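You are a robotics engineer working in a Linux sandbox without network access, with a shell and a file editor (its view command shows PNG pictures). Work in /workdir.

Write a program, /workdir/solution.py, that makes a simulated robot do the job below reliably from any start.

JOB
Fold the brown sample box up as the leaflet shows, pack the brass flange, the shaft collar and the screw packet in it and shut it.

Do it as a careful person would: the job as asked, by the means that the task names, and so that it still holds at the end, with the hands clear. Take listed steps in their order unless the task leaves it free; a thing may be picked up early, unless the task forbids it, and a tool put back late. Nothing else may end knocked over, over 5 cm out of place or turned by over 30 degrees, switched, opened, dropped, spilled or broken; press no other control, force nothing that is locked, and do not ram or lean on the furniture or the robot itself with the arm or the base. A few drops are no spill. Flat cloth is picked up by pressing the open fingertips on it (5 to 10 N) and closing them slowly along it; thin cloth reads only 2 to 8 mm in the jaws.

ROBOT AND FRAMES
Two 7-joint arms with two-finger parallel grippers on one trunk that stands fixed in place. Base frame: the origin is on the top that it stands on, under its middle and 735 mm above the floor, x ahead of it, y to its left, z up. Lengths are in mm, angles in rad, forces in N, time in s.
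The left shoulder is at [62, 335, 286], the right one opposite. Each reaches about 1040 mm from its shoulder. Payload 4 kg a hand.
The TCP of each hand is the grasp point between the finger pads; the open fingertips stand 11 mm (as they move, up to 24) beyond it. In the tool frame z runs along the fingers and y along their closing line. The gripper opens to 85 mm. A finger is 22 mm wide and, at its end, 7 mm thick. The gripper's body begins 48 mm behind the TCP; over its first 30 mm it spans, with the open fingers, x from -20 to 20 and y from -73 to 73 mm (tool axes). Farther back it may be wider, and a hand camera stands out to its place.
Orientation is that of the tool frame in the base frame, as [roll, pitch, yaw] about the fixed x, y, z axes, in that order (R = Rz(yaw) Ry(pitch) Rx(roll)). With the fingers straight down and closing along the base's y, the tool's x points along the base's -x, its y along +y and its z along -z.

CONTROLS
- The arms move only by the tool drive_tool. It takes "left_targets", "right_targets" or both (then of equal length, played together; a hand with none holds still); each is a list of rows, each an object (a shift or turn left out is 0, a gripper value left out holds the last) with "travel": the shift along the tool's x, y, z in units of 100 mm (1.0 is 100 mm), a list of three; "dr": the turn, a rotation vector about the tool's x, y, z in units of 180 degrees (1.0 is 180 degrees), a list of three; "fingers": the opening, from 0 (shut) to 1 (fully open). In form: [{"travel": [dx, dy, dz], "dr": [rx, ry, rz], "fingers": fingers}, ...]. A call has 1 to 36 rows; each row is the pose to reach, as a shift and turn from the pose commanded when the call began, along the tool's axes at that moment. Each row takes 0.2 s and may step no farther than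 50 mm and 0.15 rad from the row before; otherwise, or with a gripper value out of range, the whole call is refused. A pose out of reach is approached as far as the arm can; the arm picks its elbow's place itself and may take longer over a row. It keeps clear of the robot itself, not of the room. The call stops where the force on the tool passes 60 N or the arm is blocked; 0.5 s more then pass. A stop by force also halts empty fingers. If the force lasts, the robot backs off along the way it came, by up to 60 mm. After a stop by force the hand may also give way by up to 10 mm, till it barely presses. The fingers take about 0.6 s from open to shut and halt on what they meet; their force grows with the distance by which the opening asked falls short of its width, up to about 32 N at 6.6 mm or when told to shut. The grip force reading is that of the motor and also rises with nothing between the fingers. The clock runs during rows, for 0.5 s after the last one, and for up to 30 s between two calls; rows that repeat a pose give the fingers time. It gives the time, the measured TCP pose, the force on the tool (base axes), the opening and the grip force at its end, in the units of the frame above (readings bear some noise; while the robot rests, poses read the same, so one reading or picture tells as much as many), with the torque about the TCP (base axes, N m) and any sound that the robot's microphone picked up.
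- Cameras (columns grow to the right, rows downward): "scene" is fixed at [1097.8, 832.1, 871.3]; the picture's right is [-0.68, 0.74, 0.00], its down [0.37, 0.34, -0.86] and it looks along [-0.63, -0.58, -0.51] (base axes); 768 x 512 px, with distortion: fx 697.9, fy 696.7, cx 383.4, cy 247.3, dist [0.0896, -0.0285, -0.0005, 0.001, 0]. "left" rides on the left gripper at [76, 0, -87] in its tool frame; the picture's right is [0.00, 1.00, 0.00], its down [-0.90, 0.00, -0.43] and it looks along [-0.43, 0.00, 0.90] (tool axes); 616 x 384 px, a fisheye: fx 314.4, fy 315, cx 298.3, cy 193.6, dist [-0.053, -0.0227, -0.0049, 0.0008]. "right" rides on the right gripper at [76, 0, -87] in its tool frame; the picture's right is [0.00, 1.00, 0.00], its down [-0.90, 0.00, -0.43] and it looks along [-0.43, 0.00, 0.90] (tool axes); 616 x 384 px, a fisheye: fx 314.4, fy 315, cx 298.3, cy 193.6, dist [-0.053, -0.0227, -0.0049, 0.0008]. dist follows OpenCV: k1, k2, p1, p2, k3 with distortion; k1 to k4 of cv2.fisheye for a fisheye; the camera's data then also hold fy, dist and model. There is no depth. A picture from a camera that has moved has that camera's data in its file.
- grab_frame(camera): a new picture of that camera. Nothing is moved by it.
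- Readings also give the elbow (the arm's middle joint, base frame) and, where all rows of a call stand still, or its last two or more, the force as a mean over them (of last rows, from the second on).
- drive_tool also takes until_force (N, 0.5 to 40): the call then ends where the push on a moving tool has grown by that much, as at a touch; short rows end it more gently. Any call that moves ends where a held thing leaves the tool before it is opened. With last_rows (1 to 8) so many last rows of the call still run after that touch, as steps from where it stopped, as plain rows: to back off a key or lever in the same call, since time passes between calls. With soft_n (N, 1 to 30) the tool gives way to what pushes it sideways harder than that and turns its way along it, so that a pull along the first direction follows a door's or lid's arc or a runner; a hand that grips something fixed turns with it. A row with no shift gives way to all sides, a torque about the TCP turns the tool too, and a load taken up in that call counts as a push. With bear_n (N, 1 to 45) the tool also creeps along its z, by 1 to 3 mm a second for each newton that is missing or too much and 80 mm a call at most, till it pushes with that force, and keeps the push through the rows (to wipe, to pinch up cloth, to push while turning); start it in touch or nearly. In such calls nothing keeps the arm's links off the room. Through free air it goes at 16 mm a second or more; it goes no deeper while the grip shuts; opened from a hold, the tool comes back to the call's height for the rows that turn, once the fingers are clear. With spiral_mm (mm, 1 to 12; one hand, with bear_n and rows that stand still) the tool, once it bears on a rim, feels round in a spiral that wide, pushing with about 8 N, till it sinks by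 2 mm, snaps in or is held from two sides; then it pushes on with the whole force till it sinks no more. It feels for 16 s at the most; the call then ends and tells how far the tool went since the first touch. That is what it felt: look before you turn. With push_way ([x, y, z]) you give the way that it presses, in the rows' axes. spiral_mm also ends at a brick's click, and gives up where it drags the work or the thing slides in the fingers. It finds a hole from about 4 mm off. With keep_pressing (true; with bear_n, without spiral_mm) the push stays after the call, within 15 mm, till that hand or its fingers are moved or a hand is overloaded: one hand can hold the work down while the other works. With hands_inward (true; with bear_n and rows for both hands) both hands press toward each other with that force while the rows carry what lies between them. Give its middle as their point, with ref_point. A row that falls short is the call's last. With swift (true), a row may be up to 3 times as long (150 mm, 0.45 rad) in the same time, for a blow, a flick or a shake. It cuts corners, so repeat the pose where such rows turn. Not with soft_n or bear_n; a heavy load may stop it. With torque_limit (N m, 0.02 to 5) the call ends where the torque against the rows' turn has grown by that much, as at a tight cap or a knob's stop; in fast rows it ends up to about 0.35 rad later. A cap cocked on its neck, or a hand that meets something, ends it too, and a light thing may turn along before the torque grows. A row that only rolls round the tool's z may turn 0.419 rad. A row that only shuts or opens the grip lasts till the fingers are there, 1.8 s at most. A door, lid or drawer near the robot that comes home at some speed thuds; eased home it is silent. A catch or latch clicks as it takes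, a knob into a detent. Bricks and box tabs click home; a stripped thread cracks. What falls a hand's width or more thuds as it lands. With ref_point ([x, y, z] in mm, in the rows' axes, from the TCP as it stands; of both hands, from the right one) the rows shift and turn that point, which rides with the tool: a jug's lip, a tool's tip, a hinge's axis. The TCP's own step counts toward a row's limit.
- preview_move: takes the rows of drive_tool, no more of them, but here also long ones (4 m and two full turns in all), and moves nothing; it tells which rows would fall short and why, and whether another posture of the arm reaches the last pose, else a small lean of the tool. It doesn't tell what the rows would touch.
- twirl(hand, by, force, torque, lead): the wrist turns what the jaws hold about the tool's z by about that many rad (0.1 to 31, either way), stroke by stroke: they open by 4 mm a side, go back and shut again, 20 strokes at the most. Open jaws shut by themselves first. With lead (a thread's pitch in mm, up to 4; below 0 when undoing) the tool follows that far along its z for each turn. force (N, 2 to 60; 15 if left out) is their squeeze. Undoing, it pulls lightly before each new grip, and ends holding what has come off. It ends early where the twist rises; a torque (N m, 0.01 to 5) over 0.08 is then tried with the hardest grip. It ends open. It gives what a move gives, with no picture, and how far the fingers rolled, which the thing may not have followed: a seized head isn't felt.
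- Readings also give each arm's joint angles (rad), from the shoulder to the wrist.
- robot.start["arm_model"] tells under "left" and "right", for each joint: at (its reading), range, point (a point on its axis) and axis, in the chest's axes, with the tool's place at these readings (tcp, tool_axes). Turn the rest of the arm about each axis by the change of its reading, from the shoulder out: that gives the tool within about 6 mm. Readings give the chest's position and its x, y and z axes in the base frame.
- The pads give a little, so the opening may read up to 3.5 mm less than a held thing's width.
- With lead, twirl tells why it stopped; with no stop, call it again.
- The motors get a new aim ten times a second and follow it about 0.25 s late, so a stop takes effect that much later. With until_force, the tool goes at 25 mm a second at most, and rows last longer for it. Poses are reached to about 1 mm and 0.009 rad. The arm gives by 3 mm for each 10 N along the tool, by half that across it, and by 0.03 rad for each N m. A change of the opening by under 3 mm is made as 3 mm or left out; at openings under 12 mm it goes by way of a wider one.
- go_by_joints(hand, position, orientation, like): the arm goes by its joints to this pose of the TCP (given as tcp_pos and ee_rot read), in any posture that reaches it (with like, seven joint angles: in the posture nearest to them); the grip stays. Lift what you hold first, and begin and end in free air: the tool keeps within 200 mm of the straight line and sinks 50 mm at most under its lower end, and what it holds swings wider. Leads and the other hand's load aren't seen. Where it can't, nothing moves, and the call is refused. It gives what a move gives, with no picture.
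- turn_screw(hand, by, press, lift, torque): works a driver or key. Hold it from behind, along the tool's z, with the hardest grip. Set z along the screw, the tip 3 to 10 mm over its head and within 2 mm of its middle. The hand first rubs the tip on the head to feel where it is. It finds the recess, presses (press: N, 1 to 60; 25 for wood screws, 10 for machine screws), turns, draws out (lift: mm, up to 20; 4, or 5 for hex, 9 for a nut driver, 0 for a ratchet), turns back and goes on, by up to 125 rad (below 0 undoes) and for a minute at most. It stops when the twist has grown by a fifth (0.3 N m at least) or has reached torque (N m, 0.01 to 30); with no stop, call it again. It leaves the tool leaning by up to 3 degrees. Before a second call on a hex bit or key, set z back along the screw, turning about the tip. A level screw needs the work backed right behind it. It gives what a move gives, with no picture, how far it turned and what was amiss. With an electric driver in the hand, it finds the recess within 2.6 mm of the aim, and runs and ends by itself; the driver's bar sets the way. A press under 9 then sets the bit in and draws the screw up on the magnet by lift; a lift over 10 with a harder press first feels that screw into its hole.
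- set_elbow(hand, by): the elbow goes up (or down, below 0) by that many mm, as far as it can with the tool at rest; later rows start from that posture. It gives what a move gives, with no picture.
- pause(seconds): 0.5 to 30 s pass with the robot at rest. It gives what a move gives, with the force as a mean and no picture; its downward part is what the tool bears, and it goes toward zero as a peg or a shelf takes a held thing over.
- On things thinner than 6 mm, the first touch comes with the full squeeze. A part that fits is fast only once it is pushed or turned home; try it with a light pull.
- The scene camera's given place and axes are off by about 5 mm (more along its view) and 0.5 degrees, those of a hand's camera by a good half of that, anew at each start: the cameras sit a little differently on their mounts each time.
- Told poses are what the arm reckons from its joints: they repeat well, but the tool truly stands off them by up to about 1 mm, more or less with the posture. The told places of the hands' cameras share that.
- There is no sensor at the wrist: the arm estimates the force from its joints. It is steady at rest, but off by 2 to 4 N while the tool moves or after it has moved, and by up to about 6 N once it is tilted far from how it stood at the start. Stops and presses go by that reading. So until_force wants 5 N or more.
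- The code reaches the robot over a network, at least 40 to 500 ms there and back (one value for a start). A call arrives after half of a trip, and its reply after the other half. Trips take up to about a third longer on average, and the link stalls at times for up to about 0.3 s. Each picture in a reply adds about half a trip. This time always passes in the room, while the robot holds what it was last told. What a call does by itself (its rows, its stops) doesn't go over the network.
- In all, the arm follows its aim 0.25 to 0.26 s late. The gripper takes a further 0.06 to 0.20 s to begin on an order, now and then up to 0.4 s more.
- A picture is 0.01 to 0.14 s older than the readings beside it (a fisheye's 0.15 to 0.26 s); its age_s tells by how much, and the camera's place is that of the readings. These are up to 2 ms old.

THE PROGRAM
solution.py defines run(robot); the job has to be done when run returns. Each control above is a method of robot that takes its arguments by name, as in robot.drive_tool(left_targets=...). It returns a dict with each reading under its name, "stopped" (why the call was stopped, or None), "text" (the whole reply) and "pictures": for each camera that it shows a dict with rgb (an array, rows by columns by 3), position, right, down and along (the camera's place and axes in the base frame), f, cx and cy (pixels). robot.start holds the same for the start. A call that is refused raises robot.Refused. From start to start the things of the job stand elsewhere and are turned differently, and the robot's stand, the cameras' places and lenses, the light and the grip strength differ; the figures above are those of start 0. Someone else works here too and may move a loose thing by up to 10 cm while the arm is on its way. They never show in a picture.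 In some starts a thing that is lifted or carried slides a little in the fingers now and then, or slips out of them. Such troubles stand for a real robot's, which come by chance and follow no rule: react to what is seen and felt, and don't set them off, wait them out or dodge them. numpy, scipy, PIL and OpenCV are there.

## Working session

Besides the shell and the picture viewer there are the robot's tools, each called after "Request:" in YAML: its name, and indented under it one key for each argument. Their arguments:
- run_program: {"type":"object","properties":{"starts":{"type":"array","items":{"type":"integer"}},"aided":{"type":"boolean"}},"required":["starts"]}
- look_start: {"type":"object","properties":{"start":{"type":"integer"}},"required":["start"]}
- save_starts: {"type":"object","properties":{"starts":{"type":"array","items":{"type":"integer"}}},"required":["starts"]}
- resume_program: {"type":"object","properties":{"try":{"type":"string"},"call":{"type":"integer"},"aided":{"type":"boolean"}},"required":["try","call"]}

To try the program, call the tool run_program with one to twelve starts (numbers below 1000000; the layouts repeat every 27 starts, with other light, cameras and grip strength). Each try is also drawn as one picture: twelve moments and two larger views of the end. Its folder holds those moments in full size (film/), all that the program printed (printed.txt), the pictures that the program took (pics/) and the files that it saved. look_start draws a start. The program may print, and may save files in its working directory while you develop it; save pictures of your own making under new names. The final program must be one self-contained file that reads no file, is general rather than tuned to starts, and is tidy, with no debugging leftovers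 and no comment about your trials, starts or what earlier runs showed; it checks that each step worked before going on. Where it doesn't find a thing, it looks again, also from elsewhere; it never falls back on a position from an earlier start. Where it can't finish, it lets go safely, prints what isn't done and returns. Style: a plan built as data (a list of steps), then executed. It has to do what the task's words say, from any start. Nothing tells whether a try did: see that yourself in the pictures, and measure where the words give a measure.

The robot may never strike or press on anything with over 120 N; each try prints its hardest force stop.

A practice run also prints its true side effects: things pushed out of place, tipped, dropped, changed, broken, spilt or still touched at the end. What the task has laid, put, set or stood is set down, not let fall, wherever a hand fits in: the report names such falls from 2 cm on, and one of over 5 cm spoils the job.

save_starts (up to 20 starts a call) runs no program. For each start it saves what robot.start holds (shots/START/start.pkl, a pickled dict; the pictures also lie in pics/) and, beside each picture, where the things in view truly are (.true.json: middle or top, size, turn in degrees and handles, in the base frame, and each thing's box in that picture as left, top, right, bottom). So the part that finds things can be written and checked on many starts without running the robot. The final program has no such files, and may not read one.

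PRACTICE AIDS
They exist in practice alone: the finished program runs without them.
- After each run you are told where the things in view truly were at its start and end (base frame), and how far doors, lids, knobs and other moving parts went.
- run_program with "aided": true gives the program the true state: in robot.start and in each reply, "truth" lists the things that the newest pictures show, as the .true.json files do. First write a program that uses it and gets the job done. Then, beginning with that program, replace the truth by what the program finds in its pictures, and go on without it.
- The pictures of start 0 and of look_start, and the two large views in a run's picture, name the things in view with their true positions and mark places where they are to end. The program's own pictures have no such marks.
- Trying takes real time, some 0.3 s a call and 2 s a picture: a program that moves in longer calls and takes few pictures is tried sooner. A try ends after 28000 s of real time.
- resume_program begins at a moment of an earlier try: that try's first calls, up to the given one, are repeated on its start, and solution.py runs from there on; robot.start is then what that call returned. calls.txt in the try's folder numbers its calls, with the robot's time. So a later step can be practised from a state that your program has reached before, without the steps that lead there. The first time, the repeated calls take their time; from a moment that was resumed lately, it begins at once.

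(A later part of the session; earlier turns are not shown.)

```bash
cd /workdir; cat src/c_box.py src/d_folds.py
```

```text
# ----------------------------------------------------------------------------------- the box

Panel = namedtuple("Panel", "parent hinge out outline")  # out: the way it lies from its crease


def strip(y0, y1, half0, half1):
    return [(-half0, y0), (half0, y0), (half1, y1), (-half1, y1)]


def box_panels():
    panels = {
        "floor": Panel(None, (0, 0), 0, strip(-61.5, 61.5, 76.5, 76.5)),
        "front wall": Panel("floor", (0, -61.5), -90, strip(-61.5, -106.5, 76.5, 76.5)),
        "wall top": Panel("front wall", (0, -106.5), -90, strip(-106.5, -113, 74, 74)),
        "inner wall": Panel("wall top", (0, -113), -90, strip(-113, -157, 73, 72)),
        "back wall": Panel("floor", (0, 61.5), 90, strip(61.5, 106.5, 76.5, 76.5)),
        "lid": Panel("back wall", (0, 106.5), 90, strip(106.5, 219.5, 72.5, 72.5)),
        "lid flap": Panel("lid", (0, 219.5), 90, strip(219.5, 257, 66.5, 56)),
    }
    paired = {
        "side": Panel("floor", (76.5, 0), 0, [(76.5, -58.5), (121, -58.5), (121, 58.5), (76.5, 58.5)]),
        "front ear": Panel("side", (99, -58.5), -90,
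                           [(79.5, -58.5), (119.5, -58.5), (119.5, -99), (109.5, -117), (79.5, -117)]),
        "back ear": Panel("side", (99, 58.5), 90,
                          [(79.5, 58.5), (119.5, 58.5), (119.5, 93), (109.5, 111), (79.5, 111)]),
        "lid wing": Panel("lid", (72.5, 176), 0, [(72.5, 113), (80, 115), (92, 126), (102, 140),
                                                  (109, 154), (109, 198), (72.5, 213)]),
        "tab": Panel("inner wall", (41, -157), -90, [(25, -157), (58, -157), (58, -160), (25, -160)]),
    }
    for (side, s), (name, p) in product((("right ", 1), ("left ", -1)), paired.items()):
        panels[side + name] = Panel(side + p.parent if p.parent in paired else p.parent,
                                    (s * p.hinge[0], p.hinge[1]), p.out if s > 0 else 180 - p.out,
                                    [(s * x, y) for x, y in p.outline])
    return panels


PANELS = box_panels()
CARD = 3.0


def panel_frames(angles):
    """For each panel, the matrix (3, 4) that takes its flat points to their folded places."""
    frames = {}
    for name, panel in PANELS.items():
        own = np.eye(4)
        if angles.get(name):
            pivot = np.array([*panel.hinge, CARD / 2])
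            own[:3, :3] = turn(heading(panel.out - 90) * angles[name])
            own[:3, 3] = pivot - own[:3, :3] @ pivot
        frames[name] = frames[panel.parent] @ own if panel.parent else own[:3]
    return frames


def part_way(old, new, part):
    return {name: old.get(name, 0) + (angle - old.get(name, 0)) * part for name, angle in new.items()}


def rim(name, spacing, z):
    """Points round a flat panel (homogeneous), and the directions of the edges they lie on."""
    corners = np.array(PANELS[name].outline, float)
    points, ways = [], []
    for a, b in zip(corners, np.roll(corners, -1, 0)):
        count = int(norm(b - a) / spacing + 0.5)
        points += [[*(a + (b - a) * (i + 0.5) / count), z, 1] for i in range(count)]
        ways += [[*(b - a) / norm(b - a), 0, 0]] * count
    return np.reshape(points, (-1, 4)), np.reshape(ways, (-1, 4))


def slab(name):
    return np.array([(x, y, z, 1) for x, y in PANELS[name].outline for z in (0, CARD)])


def box_points(angles, spacing=28):
    """A sparse cloud over the edges of all panels, in the box frame."""
    return np.vstack([np.r_[slab(name)[::2], rim(name, spacing, 0)[0]] @ frame.T
                      for name, frame in panel_frames(angles).items()])


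# --------------------------------------------------------------------------------- the folds

# role: "hold" or "work"; press: N that the hand keeps bearing down with; dwell: s of rest after it;
# seeks_slots: left out once both tabs have clicked home
Stroke = namedtuple("Stroke", "role poses step press dwell seeks_slots", defaults=(46.0, 0, 0, False))
# ways: alternative lists of strokes; angles: what creases rest at afterwards; least: what will do
Fold = namedtuple("Fold", "name ways angles least")
# how far a holding fingertip must stay from the wall that its hand leans over, by the camera's side
WALL_ROOM = {90: 64, -90: 64, 180: 42}


def swung(hinge, out, angle, radius, off):
    """The point of a panel at this angle that lies radius from the crease and off its middle."""
    along, up = radius * cos(angle) - off * sin(angle), radius * sin(angle) + off * cos(angle)
    return np.array([*hinge, CARD / 2]) + along * heading(out) + up * UP


def poses_of(way, role):
    return [pose for stroke in way if stroke.role == role for pose in stroke.poses]


def flipped(way):
    return [stroke._replace(poses=[mirrored(pose) for pose in stroke.poses]) for stroke in way]


def usable(ways):
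    """Those ways in which the working hand stays off the holding one."""
    def apart(way):
        holder = next(hand_balls(stroke.poses[-1]) for stroke in way if stroke.press)
        return all(ball_gap(holder, hand_balls(pose)) > 0 for pose in poses_of(way, "work"))

    return [way for way in ways if apart(way)]


def corner_drop(R):
    """How far the lowest corner of the shut fingertips lies under their middle."""
    return 11 * abs(R[2, 0]) + 7 * abs(R[2, 1])


def held(x, y, z, R, work, edge=(0, 0), force=30):
    """The working strokes, with the other hand pressing the box down at x, y, z meanwhile."""
    near = tip(x, y, z + 5 + corner_drop(R), R, edge)
    return [Stroke("hold", [raised(near, by) for by in (88, 50, 22, 8, 2, 0)], press=force), *work,
            Stroke("hold", [raised(near, 10), raised(near, 88)])]


def landing(at, hover=100):
    """Down to the table, ever more slowly; at(z) gives the pose."""
    return Stroke("work", [at(z) for z in (hover, 40, 12, 4, 1.5, -0.7)])


def crease_ways(hinge, out, length, peak, dwell, across, aside):
    """Catch a flat panel by its edge, roll it up and over to peak, so that it rests upright.

    The holding hand keeps off a wall that stands across mm from the crease; where it turns its
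    broad side to that, it stands aside of the working one. Both hands may lean along the crease.
    """
    radius, ways = length - 6.5, []
    for tilt, camera in product((0, 13, -13), (90, -90, 180)):
        lean = turn(heading(out) * tilt)
        R = lean @ aim(out)

        def at(angle, radius, off):
            return tip(*swung(hinge, out, angle, radius, off) + UP * 7 * abs(sin(tilt)), R, (-11, 0))

        work = [landing(lambda z: at(0, length + 8, z - CARD / 2)),
                Stroke("work", [at(0, radius, -2.2)], step=3),
                Stroke("work", [at(a, radius - np.interp(a, (0, 12, 24, 48), (0, 2, 2, 0)), -2)
                                for a in range(6, 91, 6)]),
                Stroke("work", [at(a, radius - 2, -1.5) for a in np.linspace(103, peak, 6)], dwell=dwell),
                Stroke("work", [at(a, radius - 2, -1.5) for a in np.linspace(peak - 12, 62, 7)]
                       + [at(0, radius, 65), at(0, radius, 100)])]
        spot = np.array([*hinge, CARD]) - (across - WALL_ROOM[camera]) * heading(out)
        spot += aside * sin(camera) * heading(out + 90)
        ways.append(held(*spot, lean @ aim(out + camera, out + 180, 17), work, force=38))
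    return usable(ways)


def ear_ways(end):
    """Sweep an ear of the right side inward, then squeeze it against that side; end: its y sign."""
    ways = []
    for camera, holder_camera, tilt in product((-90, 90), (180, 90, -90), (0, 13, -13)):
        R = aim(camera)

        def at(x, y, z, gap):
            return tip(x + gap / 2, end * y, z, R, gap=gap)

        def swept(angle):
            along, across = heading(angle + 90)[:2], heading(angle)[:2]
            corners = np.array([(0, 11), (0, -11), (-7, 11), (-7, -11), (-13, 8), (-13, -8)])
            depth = -corners @ across
            touch = np.average(corners, 0, np.exp(depth - depth.max()))
            x, y = ((76.5, 58.5) + (44 - max(0, angle - 60) / 10 - touch @ along) * along
                    + (CARD / 2 + depth.max()) * across)
            return at(x, y, np.interp(angle, (-10, 20), (5, 9)), 51 * np.clip((angle - 30) / 60, 0, 1))

        work = [Stroke("work", [at(140, 86, z, 0) for z in (100, 60, 30, 12, 6)] + [swept(-40), swept(-25)]),
                Stroke("work", [swept(angle) for angle in (-15, -10, -5, 0, 5, 10, 15, *range(20, 131, 10))]),
                Stroke("work", [at(66, 34.5, 10, 12)] * 4),
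                Stroke("work", [at(58, 34.5, 10, 20)] * 2 + [at(55, 34.5, z, 20) for z in (30, 45, 60, 100)])]
        holder = turn(heading(0) * tilt) @ aim(holder_camera, 180, 17)
        ways.append(held(WALL_ROOM[holder_camera] - 76.5, 0, CARD, holder, work, force=15))
    return usable(ways)


def front_held(work, cameras):
    return usable([held(WALL_ROOM[camera] - 76.5, 26, CARD, aim(camera, 170, 18), work) for camera in cameras])


def front_wall_ways():
    """Roll the inner wall up by its edge, pinch it and draw the front wall upright by it."""
    def edge(angle, radius, off=-2.2):
        return tip(*swung((42, -110), -90, angle, radius, off), aim(-90), (-11, 0))

    def pinch(y, z, gap):
        return tip(35, y + gap / 2, z, aim(0), gap=gap)

    def drawn(angle, gap=0):
        return pinch(-61 - 45 * cos(angle) - gap / 2, 24.5 + 45 * sin(angle), gap)

    work = [landing(lambda z: edge(0, 57, z - CARD / 2)),
            Stroke("work", [edge(0, 47)], step=3),
            Stroke("work", [edge(a, max(43, 47 - a / 5)) for a in range(7, 71, 7)]),
            Stroke("work", [edge(70, 66), edge(0, 50, 80), pinch(-166, 75, 60), pinch(-166, 20, 60),
                            pinch(-166, 8, 60)]),
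            Stroke("work", [pinch(-150, 14, 55), pinch(-138, 22, 48), pinch(-124, 30, 36),
                            pinch(-110, 34, 22)] + [pinch(-107, 34, 0)] * 3),
            Stroke("work", [drawn(a) for a in (20, 30, 40, 50, 60, 70, 80, 90, 93)], dwell=20),
            Stroke("work", [drawn(a) for a in (90, 80, 70, 60)] + [drawn(60, 20)] * 3
                   + [pinch(-100, 125, 30)])]
    ways = front_held(work, (90, -90, 180))
    return ways + [flipped(way) for way in ways]


def inner_wall_ways():
    """Push the inner wall over and down and close the fingers on both walls.

    The other hand then presses on top, while the fingers work the tabs to and fro over their slots.
    """
    def at(y, z, gap, lean=0):
        """y, z: the inner fingertip."""
        return tip(50, y, z, aim(0, -90, lean), (0, -gap / 2), gap)

    def pinch(gap, z=9):
        return [at(gap / 2 - 58.5, z, gap)] * 3

    over = [[(-125, 125, 0, 25)] + [(y, 64, 0, 25) for y in (-120, -100, -82, -64, -47)],
            [(-47, 64, gap, 25) for gap in (14, 28, 42, 48)],
            [(-45, 60, 45, 28), (-39, 55, 37, 30), (-32, 51, 32, 25)],
            [(-31, 46, 32, 22), (-32, 40, 29.5, 14)],
            [(-34, 33, 27, 6), (-36, 26, 26, 0), (-36, 18, 26, 0), (-36, 10, 26, 0)],
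            [(-42, 10.5, 20, 0), (-48, 12, 14, 0), (-53, 13, 9, 0)]]
    work = [Stroke("work", [at(*row) for row in part]) for part in over] + [Stroke("work", pinch(0, 13))]
    feeling = [Stroke("work", poses, seeks_slots=True)
               for poses in (pinch(13) * 2, [at(y, 9, 16) for y in np.linspace(-50, -57, 14)],
                             *map(pinch, (0, 12, 0, 14)))]
    ways = []
    for way in front_held(work, (90, -90)):
        R = turn(heading(90) * -6) @ way[0].poses[0].R
        top = [tip(-48, -58, z, R) for z in (90, 62, 56, 53)]
        ways.append([*way, Stroke("hold", top, press=42), *feeling,
                     Stroke("work", [*pinch(26), *pinch(26, 100)]), Stroke("hold", [raised(top[0], 10)])])
    return ways + [flipped(way) for way in ways]


def on_front_wall(y, z):
    return tip(-32, y, z, turn(heading(90) * -10) @ aim(-90, -90, 8), (-11, 0))


def tray_held(work):
    return held(-32, -53, 48, on_front_wall(0, 0).R, work, (-11, 0))


def lid_crease_ways():
    """Hook the lid under its flap and swing it upright; the stiffer back wall stays down."""
    def edge(angle, radius, off=-2):
        return tip(*swung((10, 106.5), 90, angle, radius, off), aim(-90, 90, np.clip(angle, 0, 8)), (11, 0))

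    way = tray_held([landing(lambda z: edge(0, np.interp(z, (0, 12), (121, 135)), z - CARD / 2)),
                     Stroke("work", [edge(0, 114), edge(1.5, 111.5)]
                            + [edge(a, 111) for a in (4, 8, 14, *range(20, 91, 10), 97)], dwell=10),
                     Stroke("work", [edge(a, 111.5) for a in (85, 70, 55, 45)] + [edge(33, 130), edge(50, 175)])])
    return [way, flipped(way)]


def lid_ways():
    """Push the back wall up and lower the lid, while the other hand tucks the flap in.

    The flap is left short of square, so that it springs against the front wall and holds the lid.
    """
    def behind(y, z):
        """Leaning so far aside that the camera passes the flap."""
        return tip(56, y, z, aim(-90, 0, 21), (11, 0))

    def on_top(y, z):
        return tip(30, y, z, aim(-90, 0, 15), (11, 0))

    raising = [Stroke("work", [behind(215, z) for z in (130, 70, 30, 8)]),
               Stroke("work", [behind(170, 8), behind(140, 11), behind(120, 14), behind(109, 14)]
                      + [behind(58 + 45 * cos(a), 14 + 45 * sin(a)) for a in range(10, 71, 10)]
                      + [behind(65, 57), behind(60, 57)], dwell=10),
               Stroke("work", [behind(62, 72), on_top(35, 102), on_top(5, 124)])]
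    shutting = [Stroke("hold", [on_front_wall(-53, 58), on_front_wall(-75, 100)]),
                Stroke("hold", [on_front_wall(-100, 64)]),
                Stroke("work", [on_top(2, 102), on_top(1, 90), on_top(0, 82), on_top(0, 78)]),
                Stroke("hold", [on_front_wall(-80, 62), on_front_wall(-62, 55), on_front_wall(-48, 53)], step=7),
                Stroke("work", [on_top(-2, 72), on_top(-4, 64)]),
                Stroke("hold", [on_front_wall(-75, 58), on_front_wall(-85, 100)]),
                Stroke("work", [on_top(-8, 56), on_top(-10, 51), on_top(-10, 48.5)], dwell=20),
                Stroke("work", [on_top(-10, 54), on_top(-10, 64), on_top(-10, 170)], dwell=5)]
    way = tray_held(raising)[:-1] + shutting
    return [way, flipped(way)]


def both_sides(name, ways, angles, least):
    return [Fold(side + name, own_ways, {side + part: angle for part, angle in angles.items()}, {side + name: least})
            for side, own_ways in (("right ", ways), ("left ", [flipped(way) for way in ways]))]


FOLDS = [
    *both_sides("side", crease_ways((76.5, 0), 0, 44.5, 161, 25, 153, 44),
                {"side": 92, "front ear": -28, "back ear": -28}, 87),
    *both_sides("front ear", ear_ways(-1), {"front ear": 89}, 70),
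    *both_sides("back ear", ear_ways(1), {"back ear": 89}, 70),
    Fold("front wall", front_wall_ways(), {"front wall": 51, "wall top": 15, "inner wall": 12}, {"front wall": 35}),
    Fold("inner wall", inner_wall_ways(), {"front wall": 90, "wall top": 92, "inner wall": 88},
         {"front wall": 84, "inner wall": 75}),
    *both_sides("lid wing", crease_ways((72.5, 172), 0, 36.5, 171, 1, 153, 40), {"lid wing": 94}, 86),
    Fold("lid flap", crease_ways((0, 219.5), 90, 37.5, 140, 0, 160, 0), {"lid flap": 69}, {"lid flap": 58}),
    Fold("lid's crease", lid_crease_ways(), {"lid": 48}, {"lid": 35}),
    Fold("lid", lid_ways(), {"back wall": 87, "lid": 93, "lid flap": 86}, {"back wall": 80, "lid": 84}),
]
TRAY_FOLDS = 8  # these make the open tray; the others shut it
```

```bash
cd /workdir; cat src/e_see.py
```

```text
# ------------------------------------------------------------------------------------ seeing

def robot_balls():
    """Balls over the parts of the robot that stand still: the arms' bases and the camera pole."""
    balls = [(*SHOULDER[hand][:2], z, 50 if z < 240 else 62) for hand in HANDS for z in range(0, 301, 30)]
    balls += [(0, 0, z, 48) for z in (0, 25)] + [(x, 0, 88, 29) for x in range(-60, 41, 20)]
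    balls += [(-0.3 * (z - 90), 0, z, 22) for z in range(110, 600, 30)]
    return np.array(balls, float)


ROBOT = robot_balls()
NEAR_TABLE = at_height(grid(np.arange(0, 281, 10), np.arange(-550, 551, 10)), 0)
PALE_GREEN = np.float32([-0.08, -0.07, 5.1])  # about log(red / green), log(blue / green) and log(green) of the table


def table_cells(size):
    return grid(np.arange(-250, 550, size), np.arange(-700, 700, size))


def ring_mean(image, inner, outer):
    distance = norm(grid(*[np.arange(-outer, outer + 1)] * 2))
    kernel = ((distance >= inner) & (distance <= outer)).astype("f4")
    return cv2.filter2D(image.astype("f4"), -1, kernel / kernel.sum())


class View:
    """One picture, with its colours taken relative to the table's."""

    def __init__(self, camera, picture, mounts, tints, in_the_way):
        self.camera, self.picture, self.mounts, self.in_the_way = camera, picture, mounts, in_the_way
        light = np.log(cv2.GaussianBlur(picture["rgb"].astype("f4"), (0, 0), 0.7) + 4)
        self.colour = np.dstack([light[..., 0] - light[..., 1], light[..., 2] - light[..., 1], light[..., 1]])
        spots = self.colours(NEAR_TABLE)[:, self.open_to(NEAR_TABLE)].T
        spots = spots[(spots[:, 0] < 0.12) & (spots[:, 2] > 3.9)]
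        if camera not in tints and len(spots) > 400:
            greyness = spots[:, 0] + spots[:, 1]
            tints[camera] = np.median(spots[greyness < np.percentile(greyness, 30) + 0.04], 0)
        tint = tints.get(camera, PALE_GREEN)
        bare = spots[norm(spots[:, :2] - tint[:2]) < 0.05]
        self.colour -= np.median(bare, 0) if len(bare) > 50 else tint

    def eye(self, mount=None):
        """The camera's place and axes, corrected for how it sits on its mount."""
        mount = self.mounts[self.camera] if mount is None else mount
        axes = np.column_stack([self.picture[key] for key in ("right", "down", "along")])
        return self.picture["position"] + axes @ mount[:3], axes @ turn(mount[3:])

    def colours(self, points):
        """Warmth, blueness and brightness at points (rows, columns, 3); NaN outside the picture."""
        position, axes = self.eye()
        x, y, z = np.moveaxis((points - position) @ axes, -1, 0)
        off_axis = np.hypot(x, y) + 1e-9
        angle, k = np.arctan2(off_axis, z), self.picture["dist"]
        if self.picture["model"] == "fisheye":
            spread, seen = angle * np.polyval([*k[::-1], 1], angle**2), angle < 1.03
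        else:
            slope = np.tan(np.minimum(angle, 0.8))
            spread, seen = slope * np.polyval([k[4], k[1], k[0], 1], slope**2), angle < 0.8
        u = np.where(seen, self.picture["cx"] + self.picture["f"] * spread * x / off_axis, -9)
        v = self.picture["cy"] + self.picture["fy"] * spread * y / off_axis
        found = cv2.remap(self.colour, u.astype("f4"), v.astype("f4"), cv2.INTER_LINEAR,
                          borderValue=(np.nan,) * 3)
        return np.moveaxis(found, -1, 0)

    def open_to(self, points):
        """Which points are not hidden behind the robot."""
        position = self.eye()[0]
        rays = points - position
        length = norm(rays)[..., None]
        centres, radii = self.in_the_way[:, :3] - position, self.in_the_way[:, 3]
        along = rays @ centres.T / length
        hit = (norm(centres)**2 - along**2 < radii**2) & (along > 0) & (along < length + radii)
        return ~hit[..., norm(centres) > radii + 12].any(-1)

    def pixel_size(self, points):
        return norm(points - self.eye()[0]) / self.picture["f"]


def is_table(colours):
    warm, blue, bright = colours
    return (np.abs(warm) < 0.065) & (np.abs(blue) < 0.09) & (bright > -1.3)


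def is_ground(colours):
    """Table, or the floor beyond its edge."""
    warm, blue, bright = colours
    return is_table(colours) | ((np.abs(warm - 0.15) < 0.06) & (np.abs(warm - blue - 0.23) < 0.075) & (bright > -1))


def is_card(colours):
    warm, blue, bright = colours
    return (np.abs(warm - 0.44) < 0.26) & (warm - blue > 0.35) & (blue > -0.1 - 1.3 * warm) & (bright > -1.5)


def cast(points, eye):
    """Where points appear on the table top, seen from eye."""
    stretch = eye[2] / np.maximum(eye[2] - points[..., 2:], 0.15 * eye[2])
    return eye[:2] + (points[..., :2] - eye[:2]) * stretch


def in_box_frame(point, place):
    return turn(-UP * place[2]) @ (point - [place[0], place[1], 0])


def silhouette(frames, eye, size):
    """The box's image on the table top as a square mask round the box frame's origin."""
    mask = np.zeros((int(800 / size),) * 2, np.uint8)
    for name, frame in frames.items():
        corners = (cast(slab(name) @ frame.T, eye)[:, ::-1] + 400) / size
        cv2.fillConvexPoly(mask, cv2.convexHull((corners * 16).round().astype("i4")), 1, shift=4)
    return mask


def search_box(views, angles, around, shift, swing):
    """The place, within shift mm and swing degrees of around, where card and table fit best."""
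    size, half = 4, 100
    span = np.arange(-half - shift // size, half + shift // size) * size
    cells = at_height(grid(around[0] + span, around[1] + span), 0)
    yaws = around[2] + np.arange(-swing, swing + 1, 4.0)
    scores = 0
    for view in views:
        colours = view.colours(cells)
        card, table = is_card(colours).astype("f4"), is_table(colours).astype("f4")
        evidence = card * (cv2.dilate(table, np.ones((25, 25))) + 0.3) - table * 1.3
        layers = []
        for yaw in yaws:
            eye = in_box_frame(view.eye()[0], (*around[:2], yaw))
            mask = silhouette(panel_frames(angles), eye, size)
            mask = cv2.warpAffine(mask, cv2.getRotationMatrix2D((half, half), yaw, 1), mask.shape)
            pattern = 2.0 * mask - cv2.dilate(mask, np.ones((15, 15)))
            layers.append(cv2.matchTemplate(evidence, pattern.astype("f4"), cv2.TM_CCORR))
        scores = scores + np.array(layers)
    k, i, j = np.unravel_index(np.argmax(scores), scores.shape)
    return np.array([around[0] + span[i + half], around[1] + span[j + half], yaws[k]])


RIMS = {name: [np.vstack(part) for part in zip(rim(name, 6, 0), rim(name, 6, CARD))] for name in PANELS}
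Edges = namedtuple("Edges", "view panel point normal ray weight missed")


def find_edges(view, place, angles, reach):
    """Along the box's expected outline: where card truly gives way to ground, within reach mm."""
    position, axes = view.eye()
    frames, eye = panel_frames(angles), in_box_frame(position, place)
    mask = silhouette(frames, eye, 0.5)
    panel = np.concatenate([np.full(len(RIMS[name][0]), i) for i, name in enumerate(frames)])
    flat, way = (np.vstack([RIMS[name][k] for name in frames]) for k in (0, 1))
    matrices = np.array(list(frames.values()))[panel]
    spot, ahead = (cast(np.einsum("nij,nj->ni", matrices, p), eye) for p in (flat, flat + way))
    normal = (ahead - spot)[:, ::-1] * (1, -1) / np.maximum(norm(ahead - spot), 1e-6)[:, None]

    def covered(offset):
        i, j = np.clip((spot + normal * offset + 400) * 2, 0, 1599).round().astype(int).T
        return mask[i, j] > 0

    normal[covered(1.0)] *= -1
    keep = covered(-1.0) & covered(-3) & ~covered(0.8) & ~covered(3) & ~covered(6)
    panel, flat, normal = panel[keep], flat[keep], placed(at_height(normal[keep], 0), (0, 0, place[2]))
    spot = placed(at_height(spot[keep], 0), place)
    pixel = np.maximum(view.pixel_size(spot), 0.5)
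    steps = np.arange(-60, 61)
    offsets = steps * pixel[:, None] / 2
    colours = view.colours(spot[:, None] + normal[:, None] * offsets[..., None])
    card, ground = (ndimage.uniform_filter1d(test(colours) * 1.0, 5) > 0.7 for test in (is_card, is_ground))
    fit = np.roll(card, 5, 1) & np.roll(ground, -6, 1) & (np.abs(steps) < 50) & (np.abs(offsets) <= reach)
    brown = colours[0] - colours[1]
    fall = np.nan_to_num(np.roll(brown, 2, 1) - np.roll(brown, -2, 1))
    best = np.argmax(np.where(fit, fall + 1 - 0.08 * np.abs(offsets) / reach, 0), 1).clip(9, 111)
    profile = np.take_along_axis(brown, best[:, None] + np.arange(-7, 8), 1)
    inside, outside = profile[:, :3].mean(1), profile[:, -3:].mean(1)
    found = fit.any(1) & (inside - outside > 0.15)
    share = ((profile[:, 2:-2] - outside[:, None]) / np.maximum(inside - outside, 0.1)[:, None]).clip(0, 1)
    edge = spot + normal * ((steps[best] - 5.5 + share.sum(1)) * pixel / 2)[:, None]
    each, beyond = np.arange(len(spot)), np.minimum(2 * reach / pixel + 2, 55).astype(int)
    missed = ~found & (ground[each, 60 - beyond] | (card & (colours[2] > -0.3))[each, 60 + beyond])
    blur = pixel * np.hypot(1, dot(edge - position, normal) / position[2])
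    return Edges(view, panel[found], flat[found], normal[found, :2], ((edge - position) @ axes)[found],
                 1 / (0.4 + blur[found]), panel[missed])


Fit = namedtuple("Fit", "place angles found missed spread")


def fit_box(views, place, angles, reaches=(12, 5, 3), calibrate=()):
    """Fit the box's place and the bent creases, and if asked the mounts of cameras, to its outline."""
    bent = [name for name, angle in angles.items() if angle]
    first = np.r_[place, [angles[name] for name in bent], np.zeros(6 * len(calibrate))]
    leeway = np.r_[100, 100, 30, [1.5] * len(bent), [1, 1, 1, 0.1, 0.1, 0.1] * len(calibrate)]

    def unpack(x):
        mounts = x[3 + len(bent):].reshape(-1, 6)
        return x[:3], {**angles, **dict(zip(bent, x[3:]))}, dict(zip(calibrate, mounts))

    def errors(x):
        place, angles, mounts = unpack(x)
        matrices, parts = np.array(list(panel_frames(angles).values())), []
        for e in edges:
            position, axes = e.view.eye(mounts.get(e.view.camera))
            model = cast(placed(np.einsum("nij,nj->ni", matrices[e.panel], e.point), place), position)
            rays = e.ray @ axes.T
            seen = position[:2] - rays[:, :2] * position[2] / rays[:, 2:]
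            off = ((seen - model) * e.normal).sum(1) * e.weight
            parts.append(off / (1 + (off / 0.8)**2)**0.3)
        return np.r_[np.concatenate(parts), (x - first) / leeway]

    x = first
    for reach in reaches:
        edges = [find_edges(view, *unpack(x)[:2], reach) for view in views]
        result = least_squares(errors, x, x_scale=leeway.clip(0, 1), max_nfev=12)
        x = result.x
        views[0].mounts.update(unpack(x)[2])
    spread = np.sqrt(np.diag(np.linalg.inv(result.jac.T @ result.jac)))[:3] * (1, 1, 3)
    edges = [find_edges(view, *unpack(x)[:2], 2.5) for view in views]
    return Fit(*unpack(x)[:2], np.concatenate([e.panel for e in edges]),
               np.concatenate([e.missed for e in edges]), spread.max())


def search_shape(views, place, angles, old, new):
    """The angles, for creases that were to go from old to new, at which the box covers the most card."""
    size, seen = 1.6, []
    cells = at_height(grid(*[np.arange(-400, 400, size)] * 2), 0)
    for view in views:
        colours = view.colours(placed(cells.reshape(-1, 3), place).reshape(cells.shape))
        seen.append((in_box_frame(view.eye()[0], place), is_card(colours).astype(int) - is_ground(colours)))

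    def score(trial):
        frames = panel_frames({**angles, **trial})
        return (sum(evidence[silhouette(frames, eye, size) > 0].sum() for eye, evidence in seen)
                - sum(abs(trial[name] - new[name]) for name in new))

    first = next(iter(new))
    best = max(({**part_way(old, new, other), first: part_way(old, new, part)[first]}
                for part in np.linspace(0, 1.1, 23) for other in ((0, 0.4, 0.7, 1, 1.3, 1.6) if len(new) > 1 else (1,))),
               key=score)
    for name in [*new] * min(2, len(new)):
        best = max(({**best, name: best[name] + change} for change in range(-30, 31, 3)), key=score)
    return {**angles, **best}


def fit_fold(views, place, angles, old, new):
    """Like fit_box, for a box whose creases may be anywhere between old and new."""
    fit = fit_box(views, place, {**angles, **new})
    return fit_box(views, fit.place, search_shape(views, fit.place, angles, old, new)) if new else fit


def sound(fit):
    return len(fit.found) >= 30 and len(fit.missed) < 0.25 * len(fit.found) and fit.spread < 0.8


def item_marks(name, colours):
    """How well each spot of a top view with 2 mm cells looks like the middle of this item."""
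    warm, blue, bright = colours
    if name == "brass flange":
        gold = (warm > 0.15) & (blue < -0.25 - warm)
        return ring_mean(gold, 4, 9) - ring_mean(gold, 14, 17)
    if name == "screw packet":
        green = packet_mask(colours)
        return ring_mean(green, 0, 12) - ring_mean(green, 19, 23)
    steel = (warm > -0.03) & (warm < 0.2) & (blue > -0.09) & ~(is_table(colours) & (bright < 0.25))
    bright = np.nan_to_num(bright)
    bore = (ring_mean(bright, 6, 9) - ring_mean(bright, 0, 3)) / 0.4
    ground = 1.6 * ring_mean(is_table(colours) | is_card(colours), 14, 17)
    return (ring_mean(steel, 6, 9) - ring_mean(steel, 14, 17)) * bore.clip(0, 1) * ground.clip(0, 1)


def packet_mask(colours):
    """Green, and the white of a label next to it."""
    warm, blue, bright = colours
    green = ((warm < -0.16) & (blue < 0.1)).astype("u1")
    label = (blue > 0.04) & (bright > 0.2) & (ndimage.distance_transform_edt(green == 0) < 17)
    return cv2.morphologyEx(green | label, cv2.MORPH_CLOSE, cv2.getStructuringElement(cv2.MORPH_ELLIPSE, (19, 19)))


def find_item(name, views, cells, floor=0.0):
    """The place (x, y, yaw of its width) of an item among cells (2 mm apart), or None."""
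    cells = at_height(cells, floor + (15 if name == "shaft collar" else 9))
    total, weights, tops = 0, 1e-9, []
    for view in views:
        tops.append(view.colours(cells))
        visible = np.kron(view.open_to(cells[::4, ::4]), np.ones((4, 4)))[:cells.shape[0], :cells.shape[1]]
        weight = (ring_mean(visible * np.isfinite(tops[-1][0]), 0, 10) > 0.8) / view.pixel_size(cells)**3
        total, weights = total + weight * item_marks(name, tops[-1]), weights + weight
    marks = cv2.GaussianBlur(total / weights, (0, 0), 1.5)
    best = np.unravel_index(np.argmax(marks), marks.shape)
    if marks[best] < 0.35:
        return None
    if name != "screw packet":
        return np.r_[cells[best][:2], 0]
    mask = packet_mask(max(tops, key=lambda top: item_marks(name, top)[best]))
    blob = cells[(mask > 0) & (norm(cells - cells[best]) < 37)][:, :2].astype("f4")
    middle, (length, width), yaw = cv2.minAreaRect(blob)
    return np.r_[middle, yaw + 90 * (width < length)]
```

```bash
cd /workdir; cat src/f_room.py src/g_plan.py
```

```text
# ---------------------------------------------------------------------------------- the room

CELL = 5
FREE_AIR = 80.0  # fingertips this high bear on nothing, so the hand is where it was told to be
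REARMOST, FARTHEST = -230.0, 500.0  # the hands stay between these, as a wall may stand beyond either
TALLEST = 275.0  # no thing on the table is taller


def disc(diameter):
    return cv2.getStructuringElement(cv2.MORPH_ELLIPSE, (diameter // CELL | 1,) * 2)


def distance_to(mask):
    """Distance from each cell to the masked ones, below 0 within them."""
    if not mask.any():
        return np.full(mask.shape, 999.0)
    return (ndimage.distance_transform_edt(mask == 0) - ndimage.distance_transform_edt(mask)) * CELL


class Room:
    """The table, the robot's fixed parts and whatever stands tall, as maps of distances."""

    def __init__(self):
        self.cells = at_height(table_cells(CELL), 0)
        self.heights = np.arange(0, 500, CELL, dtype="f4")
        self.table = self.tall = np.full(self.cells.shape[:2], 999.0)
        ahead = (self.cells[..., :1] + 0 * self.heights).astype("f4")
        self.field = np.minimum(FARTHEST - ahead, ahead - REARMOST)
        for *centre, radius in ROBOT:
            level = (norm(self.cells[..., :2] - centre[:2])[..., None]**2).astype("f4")
            np.minimum(self.field, np.sqrt(level + (self.heights - centre[2])**2) - radius, out=self.field)

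    def learn(self, views, blank):
        """Map the table round the flat blank. What hides much of it from every side stands tall."""
        def filled(corners):
            return cv2.fillConvexPoly(np.zeros_like(seen), corners.round().astype("i4"), 1)

        seen = np.max([cv2.morphologyEx(is_table(view.colours(self.cells)).astype("u1"), cv2.MORPH_OPEN, disc(25))
                       for view in views], 0)
        bare = seen | cv2.morphologyEx(self.mask(box_points({}), [blank]), cv2.MORPH_CLOSE, disc(130))
        labels = ndimage.label(bare)[0]
        top = np.argwhere(seen & (labels == self.read(labels, placed([(0, 0, 0)], blank))))[:, ::-1].astype("f4")
        self.table = -distance_to(filled(cv2.convexHull(top)))
        hidden = filled(cv2.boxPoints(cv2.minAreaRect(top))) & (bare == 0) & (self.field[..., 0] > 25)
        self.tall = distance_to(hidden & (distance_to(cv2.morphologyEx(hidden, cv2.MORPH_OPEN, disc(90))) < 20))
        beside, above = self.tall[..., None].astype("f4"), self.heights - TALLEST
        self.field = np.minimum(self.field, np.maximum(beside, above))
        self.tall = np.minimum(self.tall, FARTHEST - self.cells[..., 0])

    def index(self, points, shape):
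        corner = self.cells[0, 0]
        return tuple(np.clip(((points[..., k] - corner[k]) / CELL + 0.5).astype(int), 0, size - 1)
                     for k, size in enumerate(shape))

    def read(self, chart, points):
        return chart[self.index(points, chart.shape)]

    def mask(self, points, places):
        """The cells that these box-frame points cover at any of the places."""
        mask = np.zeros(self.cells.shape[:2], "u1")
        mask[self.index(placed(points, places), mask.shape)] = 1
        return mask

    def margin(self, hand, poses, places):
        """For each place: the least leeway of the hand at these poses, in reach and in the room."""
        frames = thinned(np.array([np.r_[wrist_of(p), 150 * p.R[:, 0], 150 * p.R[:, 2]] for p in poses]), 24)
        balls = thinned(np.vstack([hand_balls(pose) for pose in poses]), 14)
        wrists, turns = placed(frames[:, :3], places), places * (0, 0, 1)
        margin = reach_margin(hand, wrists, placed(frames[:, 3:6] / 150, turns),
                              placed(frames[:, 6:] / 150, turns)).min(1)
        for some in (balls[first::4] for first in range(4)):
            live = margin > -20
            gaps = self.read(self.field, placed(some[:, :3], places[live])) - some[:, 3]
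            margin[live] = np.minimum(margin[live], gaps.min(1))
        along = forearm_of(hand, wrists[live])[0]
        gaps = [self.read(self.field, wrists[live] - along * back).min(1) - LINK for back in (80, 160, 240)]
        margin[live] = np.min([margin[live], *gaps], 0)
        return margin


def thinned(rows, spacing):
    return rows[np.unique((rows / spacing).round(), axis=0, return_index=True)[1]]


# ------------------------------------------------------------------------------------ moving

REACH, ROOM, EDGE, THINGS, ARM = range(5)  # the kinds of leeway
AT_EASE = {hand: upright(hand, 35 * SIDE[hand], OVERHEAD, 35 * SIDE[hand]) for hand in HANDS}


class Arms:
    """Moves the hands and keeps track of what they were last told."""

    def __init__(self, robot, room):
        self.robot, self.room, self.reply = robot, room, robot.start
        self.told = {hand: self.measured(hand) for hand in HANDS}
        self.dice, self.clicks = np.random.default_rng(0), 0
        self.things = np.array([(0, 0, -999.0, 0)])  # balls over the box and the items
        self.load = {hand: np.zeros((0, 4)) for hand in HANDS}  # balls over what it holds, tool frame

    def measured(self, hand):
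        axes = Rotation.from_euler("xyz", self.reply[hand + "_ee_rot"]).as_matrix()
        gap = float(np.clip(self.reply[hand + "_opening"], 0, 85))
        return Pose(np.array(self.reply[hand + "_tcp_pos"], float), axes, gap)

    def call(self, control, **arguments):
        try:
            self.reply = getattr(self.robot, control)(**arguments)
        except self.robot.Refused as refusal:
            raise Trouble(f"{control} was refused: {refusal}")
        self.clicks += "".join(re.findall("heard.*", self.reply["text"])).count("click")

    def move(self, hand, poses, step=46.0, **options):
        """Straight lines through the poses, in rows of at most step mm."""
        rows, last = [], self.told[hand]
        for pose in poses:
            spin = Rotation.from_matrix(last.R.T @ pose.R).as_rotvec(degrees=True)
            count = int(np.ceil(max(norm(pose.p - last.p) / step, norm(spin) / 8.5, 1) - 1e-6))
            for part in np.arange(1, count + 1) / count:
                rows.append(Pose(last.p + (pose.p - last.p) * part, last.R @ turn(spin * part), pose.gap))
            last = pose
        if rows:
            self.move(hand, rows[self.drive(hand, rows[:36], options):], step, **options)

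    def drive(self, hand, rows, options):
        """One call; gives the number of rows done. Card that slides out of the fingers is no fault."""
        start = self.told[hand]
        targets = [{"travel": (start.R.T @ (row.p - start.p) / 100).tolist(),
                    "dr": (Rotation.from_matrix(start.R.T @ row.R).as_rotvec() / np.pi).tolist(),
                    "fingers": float(np.clip(row.gap / 85, 0, 1))} for row in rows]
        self.call("drive_tool", **{hand + "_targets": targets}, **options)
        reached, stopped = self.measured(hand)._replace(gap=rows[-1].gap), self.reply["stopped"]
        drifted = tip_of(reached)[2] > FREE_AIR and norm(reached.p - rows[-1].p) > 1
        astray = stopped or drifted or "bear_n" in options or "short by" in self.reply["text"]
        self.told[hand] = reached if astray else rows[-1]
        if stopped and "left the tool" in stopped and not len(self.load[hand]):
            return int(re.search(r"row (\d+)", stopped)[1]) - 1
        if stopped and "until_force" not in options:
            raise Trouble(f"the {hand} hand was stopped: {stopped}")
        return len(rows)

    def grip(self, hand, gap):
        self.move(hand, [self.told[hand]._replace(gap=gap)])
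        return self.reply[hand + "_opening"]

    def press(self, hand, force):
        """Bear straight down and keep that push until this hand is moved."""
        pose = self.told[hand]
        self.move(hand, [pose] * 6, bear_n=force, keep_pressing=True, push_way=(pose.R.T @ -UP).tolist())

    def set_down(self, hand, depth):
        """Lower the load by depth, or until it touches, and let go of it."""
        self.move(hand, [raised(self.told[hand], -depth)], step=4, until_force=12)
        self.load[hand] = np.zeros((0, 4))
        self.move(hand, [self.told[hand]._replace(gap=min(self.measured(hand).gap + 9, 85))] * 3)

    def wait(self, seconds):
        self.call("pause", seconds=seconds)

    def picture(self, camera):
        return self.robot.grab_frame(camera=camera)["pictures"][camera]

    def balls(self, hand, pose=None):
        pose = pose or self.told[hand]
        load = self.load[hand]
        return np.r_[arm_balls(hand, pose), np.c_[pose.p + load[:, :3] @ pose.R.T, load[:, 3]]]

    def leeway(self, hand, poses, loaded=False):
        """Least distances along the poses, one for each kind of leeway; only a load minds the table's edge."""
        balls = np.vstack([self.balls(hand, pose) for pose in poses])
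        frames = np.array([(wrist_of(pose), pose.R[:, 0], pose.R[:, 2]) for pose in poses])
        low = balls[balls[:, 2] <= max(balls[:, 2].min(), self.things[:, 2].max() + 60)]
        off_base = balls[norm(balls[:, :2] - SHOULDER[hand][:2]) > 130 * (balls[:, 3] == LINK)]
        edge = self.room.read(self.room.table, np.array([tip_of(pose) for pose in poses])).min() - 15
        return np.array([reach_margin(hand, *frames.swapaxes(0, 1)).min(),
                         (self.room.read(self.room.field, off_base) - off_base[:, 3]).min(),
                         edge if loaded or len(self.load[hand]) else 999,
                         ball_gap(low, self.things), ball_gap(balls, self.balls(OTHER[hand]))])

    def route(self, hand, start, goals, edge=8):
        """Poses to one of the goals that are as clear of everything as the ends are, or None.

        Where the straight way is barred, trees of paths grow from both ends until they meet.
        """
        needed = np.min([self.leeway(hand, [start]), self.leeway(hand, goals), (6, 12, edge, 10, 20)], 0) - 2
        if self.leeway(hand, goals)[ARM] < -5:
            return None

        def clear(poses):
            return (self.leeway(hand, poses) >= needed).all()

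        def grow(tree, target, most=None):
            offsets = (np.array([numbers for numbers, _ in tree]) - posture(hand, target)) * (1, 1, 1, 2, 4, 4)
            path = tree[np.argmin(norm(offsets))][1]
            for pose in takewhile(lambda pose: clear([pose]), glide(hand, path[-1], target)[:most]):
                path = path + [pose]
                tree.append((posture(hand, pose), path))
            return path

        def straightened(path):
            cuts = ((k, glide(hand, path[0], path[k])) for k in range(len(path) - 1, 0, -1))
            k, poses = next((k, poses) for k, poses in cuts if k == 1 or clear(poses))
            return poses + (straightened(path[k:]) if k < len(path) - 1 else [])

        def plain(way):
            return next(filter(clear, (way(hand, start, goal) for goal in goals[:20])), None)

        if plain(glide):
            return plain(glide)
        ahead, back = ([(posture(hand, pose), [pose]) for pose in roots] for roots in ([start], goals))
        for count, numbers in enumerate(self.postures(hand, start, goals[0])):
            first, second = (ahead, back) if count % 2 else (back, ahead)
            there = grow(first, posed(hand, numbers, goals[0].gap), 3)
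            met = grow(second, there[-1])
            if met[-1] is there[-1]:
                path = there + met[-2::-1]
                return straightened(path if first is ahead else path[::-1])
        return plain(over_the_top)

    def postures(self, hand, start, goal):
        """Random postures to steer by. A load stays low for as long as there is hope."""
        lowest = min(start.p[2], goal.p[2])
        numbers = self.dice.uniform((-250, -650, lowest, -150, -35, -35),
                                    (500, 650, OVERHEAD + 20, 150, 35, 35), (1000, 6))
        if len(self.load[hand]):
            numbers[:200, 4:] = posture(hand, goal)[4:]
            numbers[:700, 2] = lowest + np.repeat((0, 12, 30), (200, 300, 200))
        return numbers

    def travel(self, hand, goal):
        """Through free air to goal. The other hand steps aside if it is in the way."""
        self.make_room(hand, [goal], 0)
        direct = glide(hand, self.told[hand], goal)
        if self.leeway(hand, direct)[ARM] < -60:
            self.make_room(hand, direct, 20)
        route = self.route(hand, self.told[hand], [goal])
        if not route:
            self.retire()
            route = self.route(hand, self.told[hand], [goal], edge=-200)
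        if not route:
            raise Trouble(f"no free way for the {hand} hand")
        self.move(hand, route)
        self.raise_elbow(hand)

    def make_room(self, hand, poses, gap):
        """Take the other hand aside if it is nearer than gap to these poses of this one."""
        other, busy = OTHER[hand], np.vstack([self.balls(hand, pose) for pose in poses])
        now = self.told[other]
        if ball_gap(busy, self.balls(other)) >= gap:
            return
        rests = [upright(other, bearing * SIDE[other], z, np.clip(roll_of(other, now), -90, 90), radius)
                 for bearing, z, radius in product(range(-40, 61, 20), (150, OVERHEAD), (290, 380))]
        rests = [rest._replace(gap=now.gap) for rest in rests if self.leeway(other, [rest]).min() > 10]
        gaps = np.array([ball_gap(busy, self.balls(other, rest)) for rest in rests])
        rests = [rest for rest, apart in zip(rests, gaps) if apart >= min(gap + 60, gaps.max())]
        route = rests and self.route(other, now, sorted(rests, key=lambda rest: norm(rest.p - now.p)))
        self.move(other, route or [])

    def retire(self):
        """Take the empty hands high up to their own sides; whichever is free to go goes first."""
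        for hand in HANDS * 2:
            if not len(self.load[hand]) and norm(self.told[hand].p - AT_EASE[hand].p) > 20:
                self.move(hand, self.route(hand, self.told[hand], [AT_EASE[hand]]) or [])

    def raise_elbow(self, hand):
        wrist = wrist_of(self.told[hand])
        if norm(wrist - FOREARM * forearm_of(hand, wrist)[0] - self.reply[hand + "_elbow"]) > 50:
            self.call("set_elbow", hand=hand, by=300)

    def unfold(self, hand):
        """From the start posture to the one that all strokes assume: elbow up and leaning forward."""
        pose = self.told[hand]
        self.move(hand, [raised(pose, max(0, OVERHEAD - pose.p[2]))])
        self.travel(hand, upright(hand, bearing_of(hand, pose), OVERHEAD, roll_of(hand, pose)))
        self.travel(hand, AT_EASE[hand])
        joints = self.reply[hand + "_joint angles"]
        if joints[1] < 0 or abs(joints[2]) > 0.3:
            self.call("go_by_joints", hand=hand, position=self.reply[hand + "_tcp_pos"],
                      orientation=self.reply[hand + "_ee_rot"], like=[-0.6, 0.1, 0, 1.7, 0, 1.3, -0.6])
            self.told[hand] = self.measured(hand)


# ------------------------------------------------------------------- where the box should lie

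LATTICE = grid(np.arange(80, 321, 20), np.arange(-180, 181, 20), np.arange(-180, 180, 10))
PLACES = LATTICE.reshape(-1, 3)
PINCH_COST = 500.0  # taking hold of the box counts as much as sliding it this far
Slide = namedtuple("Slide", "hand grip places")  # no grip: the flat blank is dragged


def apart(a, b):
    """How far two places differ, about in mm at the box's rim."""
    return np.hypot(norm((a - b)[..., :2]), 2.5 * wrap((a - b)[..., 2]))


def nearest_place(place):
    return int(np.argmin(apart(PLACES, place)))


def shortfall(margin):
    """The cost of a margin: none when it is ample, steep when it is nearly or quite used up."""
    return 5 * np.maximum(16 - margin, 0)**2 + 3000 * (margin < 0)


def pinches(angles):
    """Box-frame poses that take an upright side wall between the fingers."""
    return [tip(76 * s, 0, 26, aim(camera)) for side, s in (("right side", 1), ("left side", -1))
            if angles.get(side) for camera in (90, -90)]


def way_margins(room, ways, places):
    """For each way, each hand as the working one and each place: the least leeway of both arms."""
    known, margins = {}, np.zeros((len(ways), 2, len(places)))

    def margin_of(hand, poses):
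        key = hand, np.array([np.r_[pose.p, pose.R[:, 0]] for pose in poses]).tobytes()
        if key not in known:
            known[key] = room.margin(hand, poses, places)
        return known[key]

    def arm_line(hand, poses, where):
        wrists = placed(thinned(np.array([wrist_of(pose) for pose in poses]), 70), where)[..., :2]
        return np.concatenate([SHOULDER[hand][:2] + (wrists - SHOULDER[hand][:2]) * part
                               for part in (0.55, 0.7, 0.85)], 1), wrists

    for (i, way), (j, worker) in product(enumerate(ways), enumerate(HANDS)):
        roles = (worker, poses_of(way, "work")), (OTHER[worker], poses_of(way, "hold"))
        borne = [tip_of(stroke.poses[-1]) for stroke in way if stroke.press or stroke.dwell]
        margin = np.min([margin_of(*role) for role in roles]
                        + [room.read(room.table, placed(borne, places)).min(1) - 8], 0)
        live = margin > -20
        (line_a, wrists_a), (line_b, wrists_b) = (arm_line(*role, places[live]) for role in roles)
        for a, b in (line_a, line_b), (line_a, wrists_b), (wrists_a, line_b):
            margin[live] = np.minimum(margin[live], norm(a[:, :, None] - b[:, None]).min((1, 2)) - 100)
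        margins[i, j] = margin
    return margins


def box_margin(room, angles, places):
    """How well the box lies at each place: on the table, and clear of all that stands there."""
    points = thinned(box_points(angles), 15)
    standing = placed(np.r_[points[points[:, 2] > 8], [(0, 0, 30)]], places)
    weight = placed([(0, 0, 0), (0, 50, 0)], places)
    return np.min([room.read(room.field, standing).min(1), room.read(room.table, weight).min(1) - 45,
                   room.read(room.tall, placed(points, places)).min(1)], 0)


class Planner:
    """Finds the places for all folds that need the least sliding, working back from the last fold."""

    def __init__(self, room, folds, place):
        self.room, self.costs, self.grips, self.onward = room, {}, {}, {}
        later = self.work_back(folds, range(2, len(folds)), np.zeros(len(PLACES)))
        orders = folds, [folds[1], folds[0], *folds[2:]]  # either side wall may come first
        best = min(orders, key=lambda order: self.work_back(order, (0, 1), later)[nearest_place(place)])
        self.work_back(best, (0, 1), later)

    def work_back(self, folds, steps, cost):
        self.folds, self.before = folds, [{}]
        for fold in folds:
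            self.before.append({**self.before[-1], **fold.angles})
        for k in reversed(steps):
            key = k, folds[k].name
            if key not in self.costs:
                margin = self.fold_margins(k, PLACES).max((0, 1))
                self.costs[key] = shortfall(margin) * np.where(margin < 0, 100, 1)
            cost = self.spread(k, cost + self.costs[key])
        return cost

    def fold_margins(self, k, places):
        stages = [part_way(*self.before[k:k + 2], part) for part in (0.3, 1)]
        lying = np.min([box_margin(self.room, angles, places) for angles in stages], 0)
        margins = np.tile(lying, (len(self.folds[k].ways), 2, 1))
        live = lying > -20
        margins[..., live] = np.minimum(way_margins(self.room, self.folds[k].ways, places[live]), lying[live])
        return margins

    def spread(self, k, cost):
        """The cost of each place, if the box may first be slid from there to a cheaper one."""
        count, angles = len(PLACES), self.before[k]
        grips = self.grips[k] = list(product(HANDS, pinches(angles))) or [(None, None)]
        under_robot = self.room.read(self.room.field, placed(thinned(box_points(angles), 25), PLACES)).min(1)
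        toll = 1 + shortfall(box_margin(self.room, angles, PLACES) + 6) / 100 + (under_robot < 0)
        nodes, goal = np.arange(count).reshape(LATTICE.shape[:3]), count * (len(grips) + 1)
        edges = [(np.full(count, goal), np.arange(count), cost + 1)]
        for layer, (hand, grip) in enumerate(grips, 1):
            margin = self.room.margin(hand, [grip._replace(gap=30)], PLACES) if grip else np.full(count, 99)
            free = np.flatnonzero(margin > 2)
            edges.append((free, free + layer * count, PINCH_COST / 2 + shortfall(margin[free]) / 4))
            for step in [step for step in product((-1, 0, 1), repeat=3) if step > (0, 0, 0)]:
                other = np.roll(nodes, step, (0, 1, 2)).ravel()[free]
                length = apart(PLACES[free], PLACES[other])
                ok = (margin[other] > 2) & (length < 40) & bool(grip or not step[2])
                price = length * np.maximum(toll[free], toll[other]) * (1 if grip else 5)
                edges.append((free[ok] + layer * count, other[ok] + layer * count, price[ok]))
        a, b, price = (np.concatenate(part) for part in zip(*edges))
        graph = sparse.csr_matrix((price, (a, b)), (goal + 1,) * 2)
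        total, self.onward[k] = dijkstra(graph, directed=False, indices=goal, return_predecessors=True)
        return total[:count]

    def slides(self, k, place):
        """The slides that take the box from place to where fold k is best made."""
        node, slides, last_layer = nearest_place(place), [], 0
        while self.onward[k][node] >= 0:
            layer, spot = divmod(node, len(PLACES))
            if layer and not last_layer:
                slides.append(Slide(*self.grips[k][layer - 1], []))
            if layer:
                slides[-1].places.append(PLACES[spot])
            node, last_layer = self.onward[k][node], layer
        return slides

    def nudge(self, k, place):
        """A slide to the nearest of the places that were weighed."""
        goal = PLACES[nearest_place(place)]
        return Slide(*max(self.grips[k], key=lambda option: option[1] is None or self.room.margin(
            option[0], [option[1]], np.array([place, goal])).min()), [goal])

    def swept(self, steps, place):
        """Distance of each table cell from all that box and fingers cover in these folds, and the last place."""
        mask = self.room.mask(box_points(self.before[steps.start], 12), [place])
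        for k in steps:
            places = [place] + [spot for slide in self.slides(k, place) for spot in slide.places]
            place = places[-1]
            tips = np.array([tip_of(pose) for way in self.folds[k].ways for pose in poses_of(way, "work")])
            mask |= self.room.mask(box_points(self.before[k], 12), places)
            mask |= self.room.mask(tips[tips[:, 2] < 30], [place])
        return distance_to(cv2.morphologyEx(mask, cv2.MORPH_CLOSE, disc(130))), place
```

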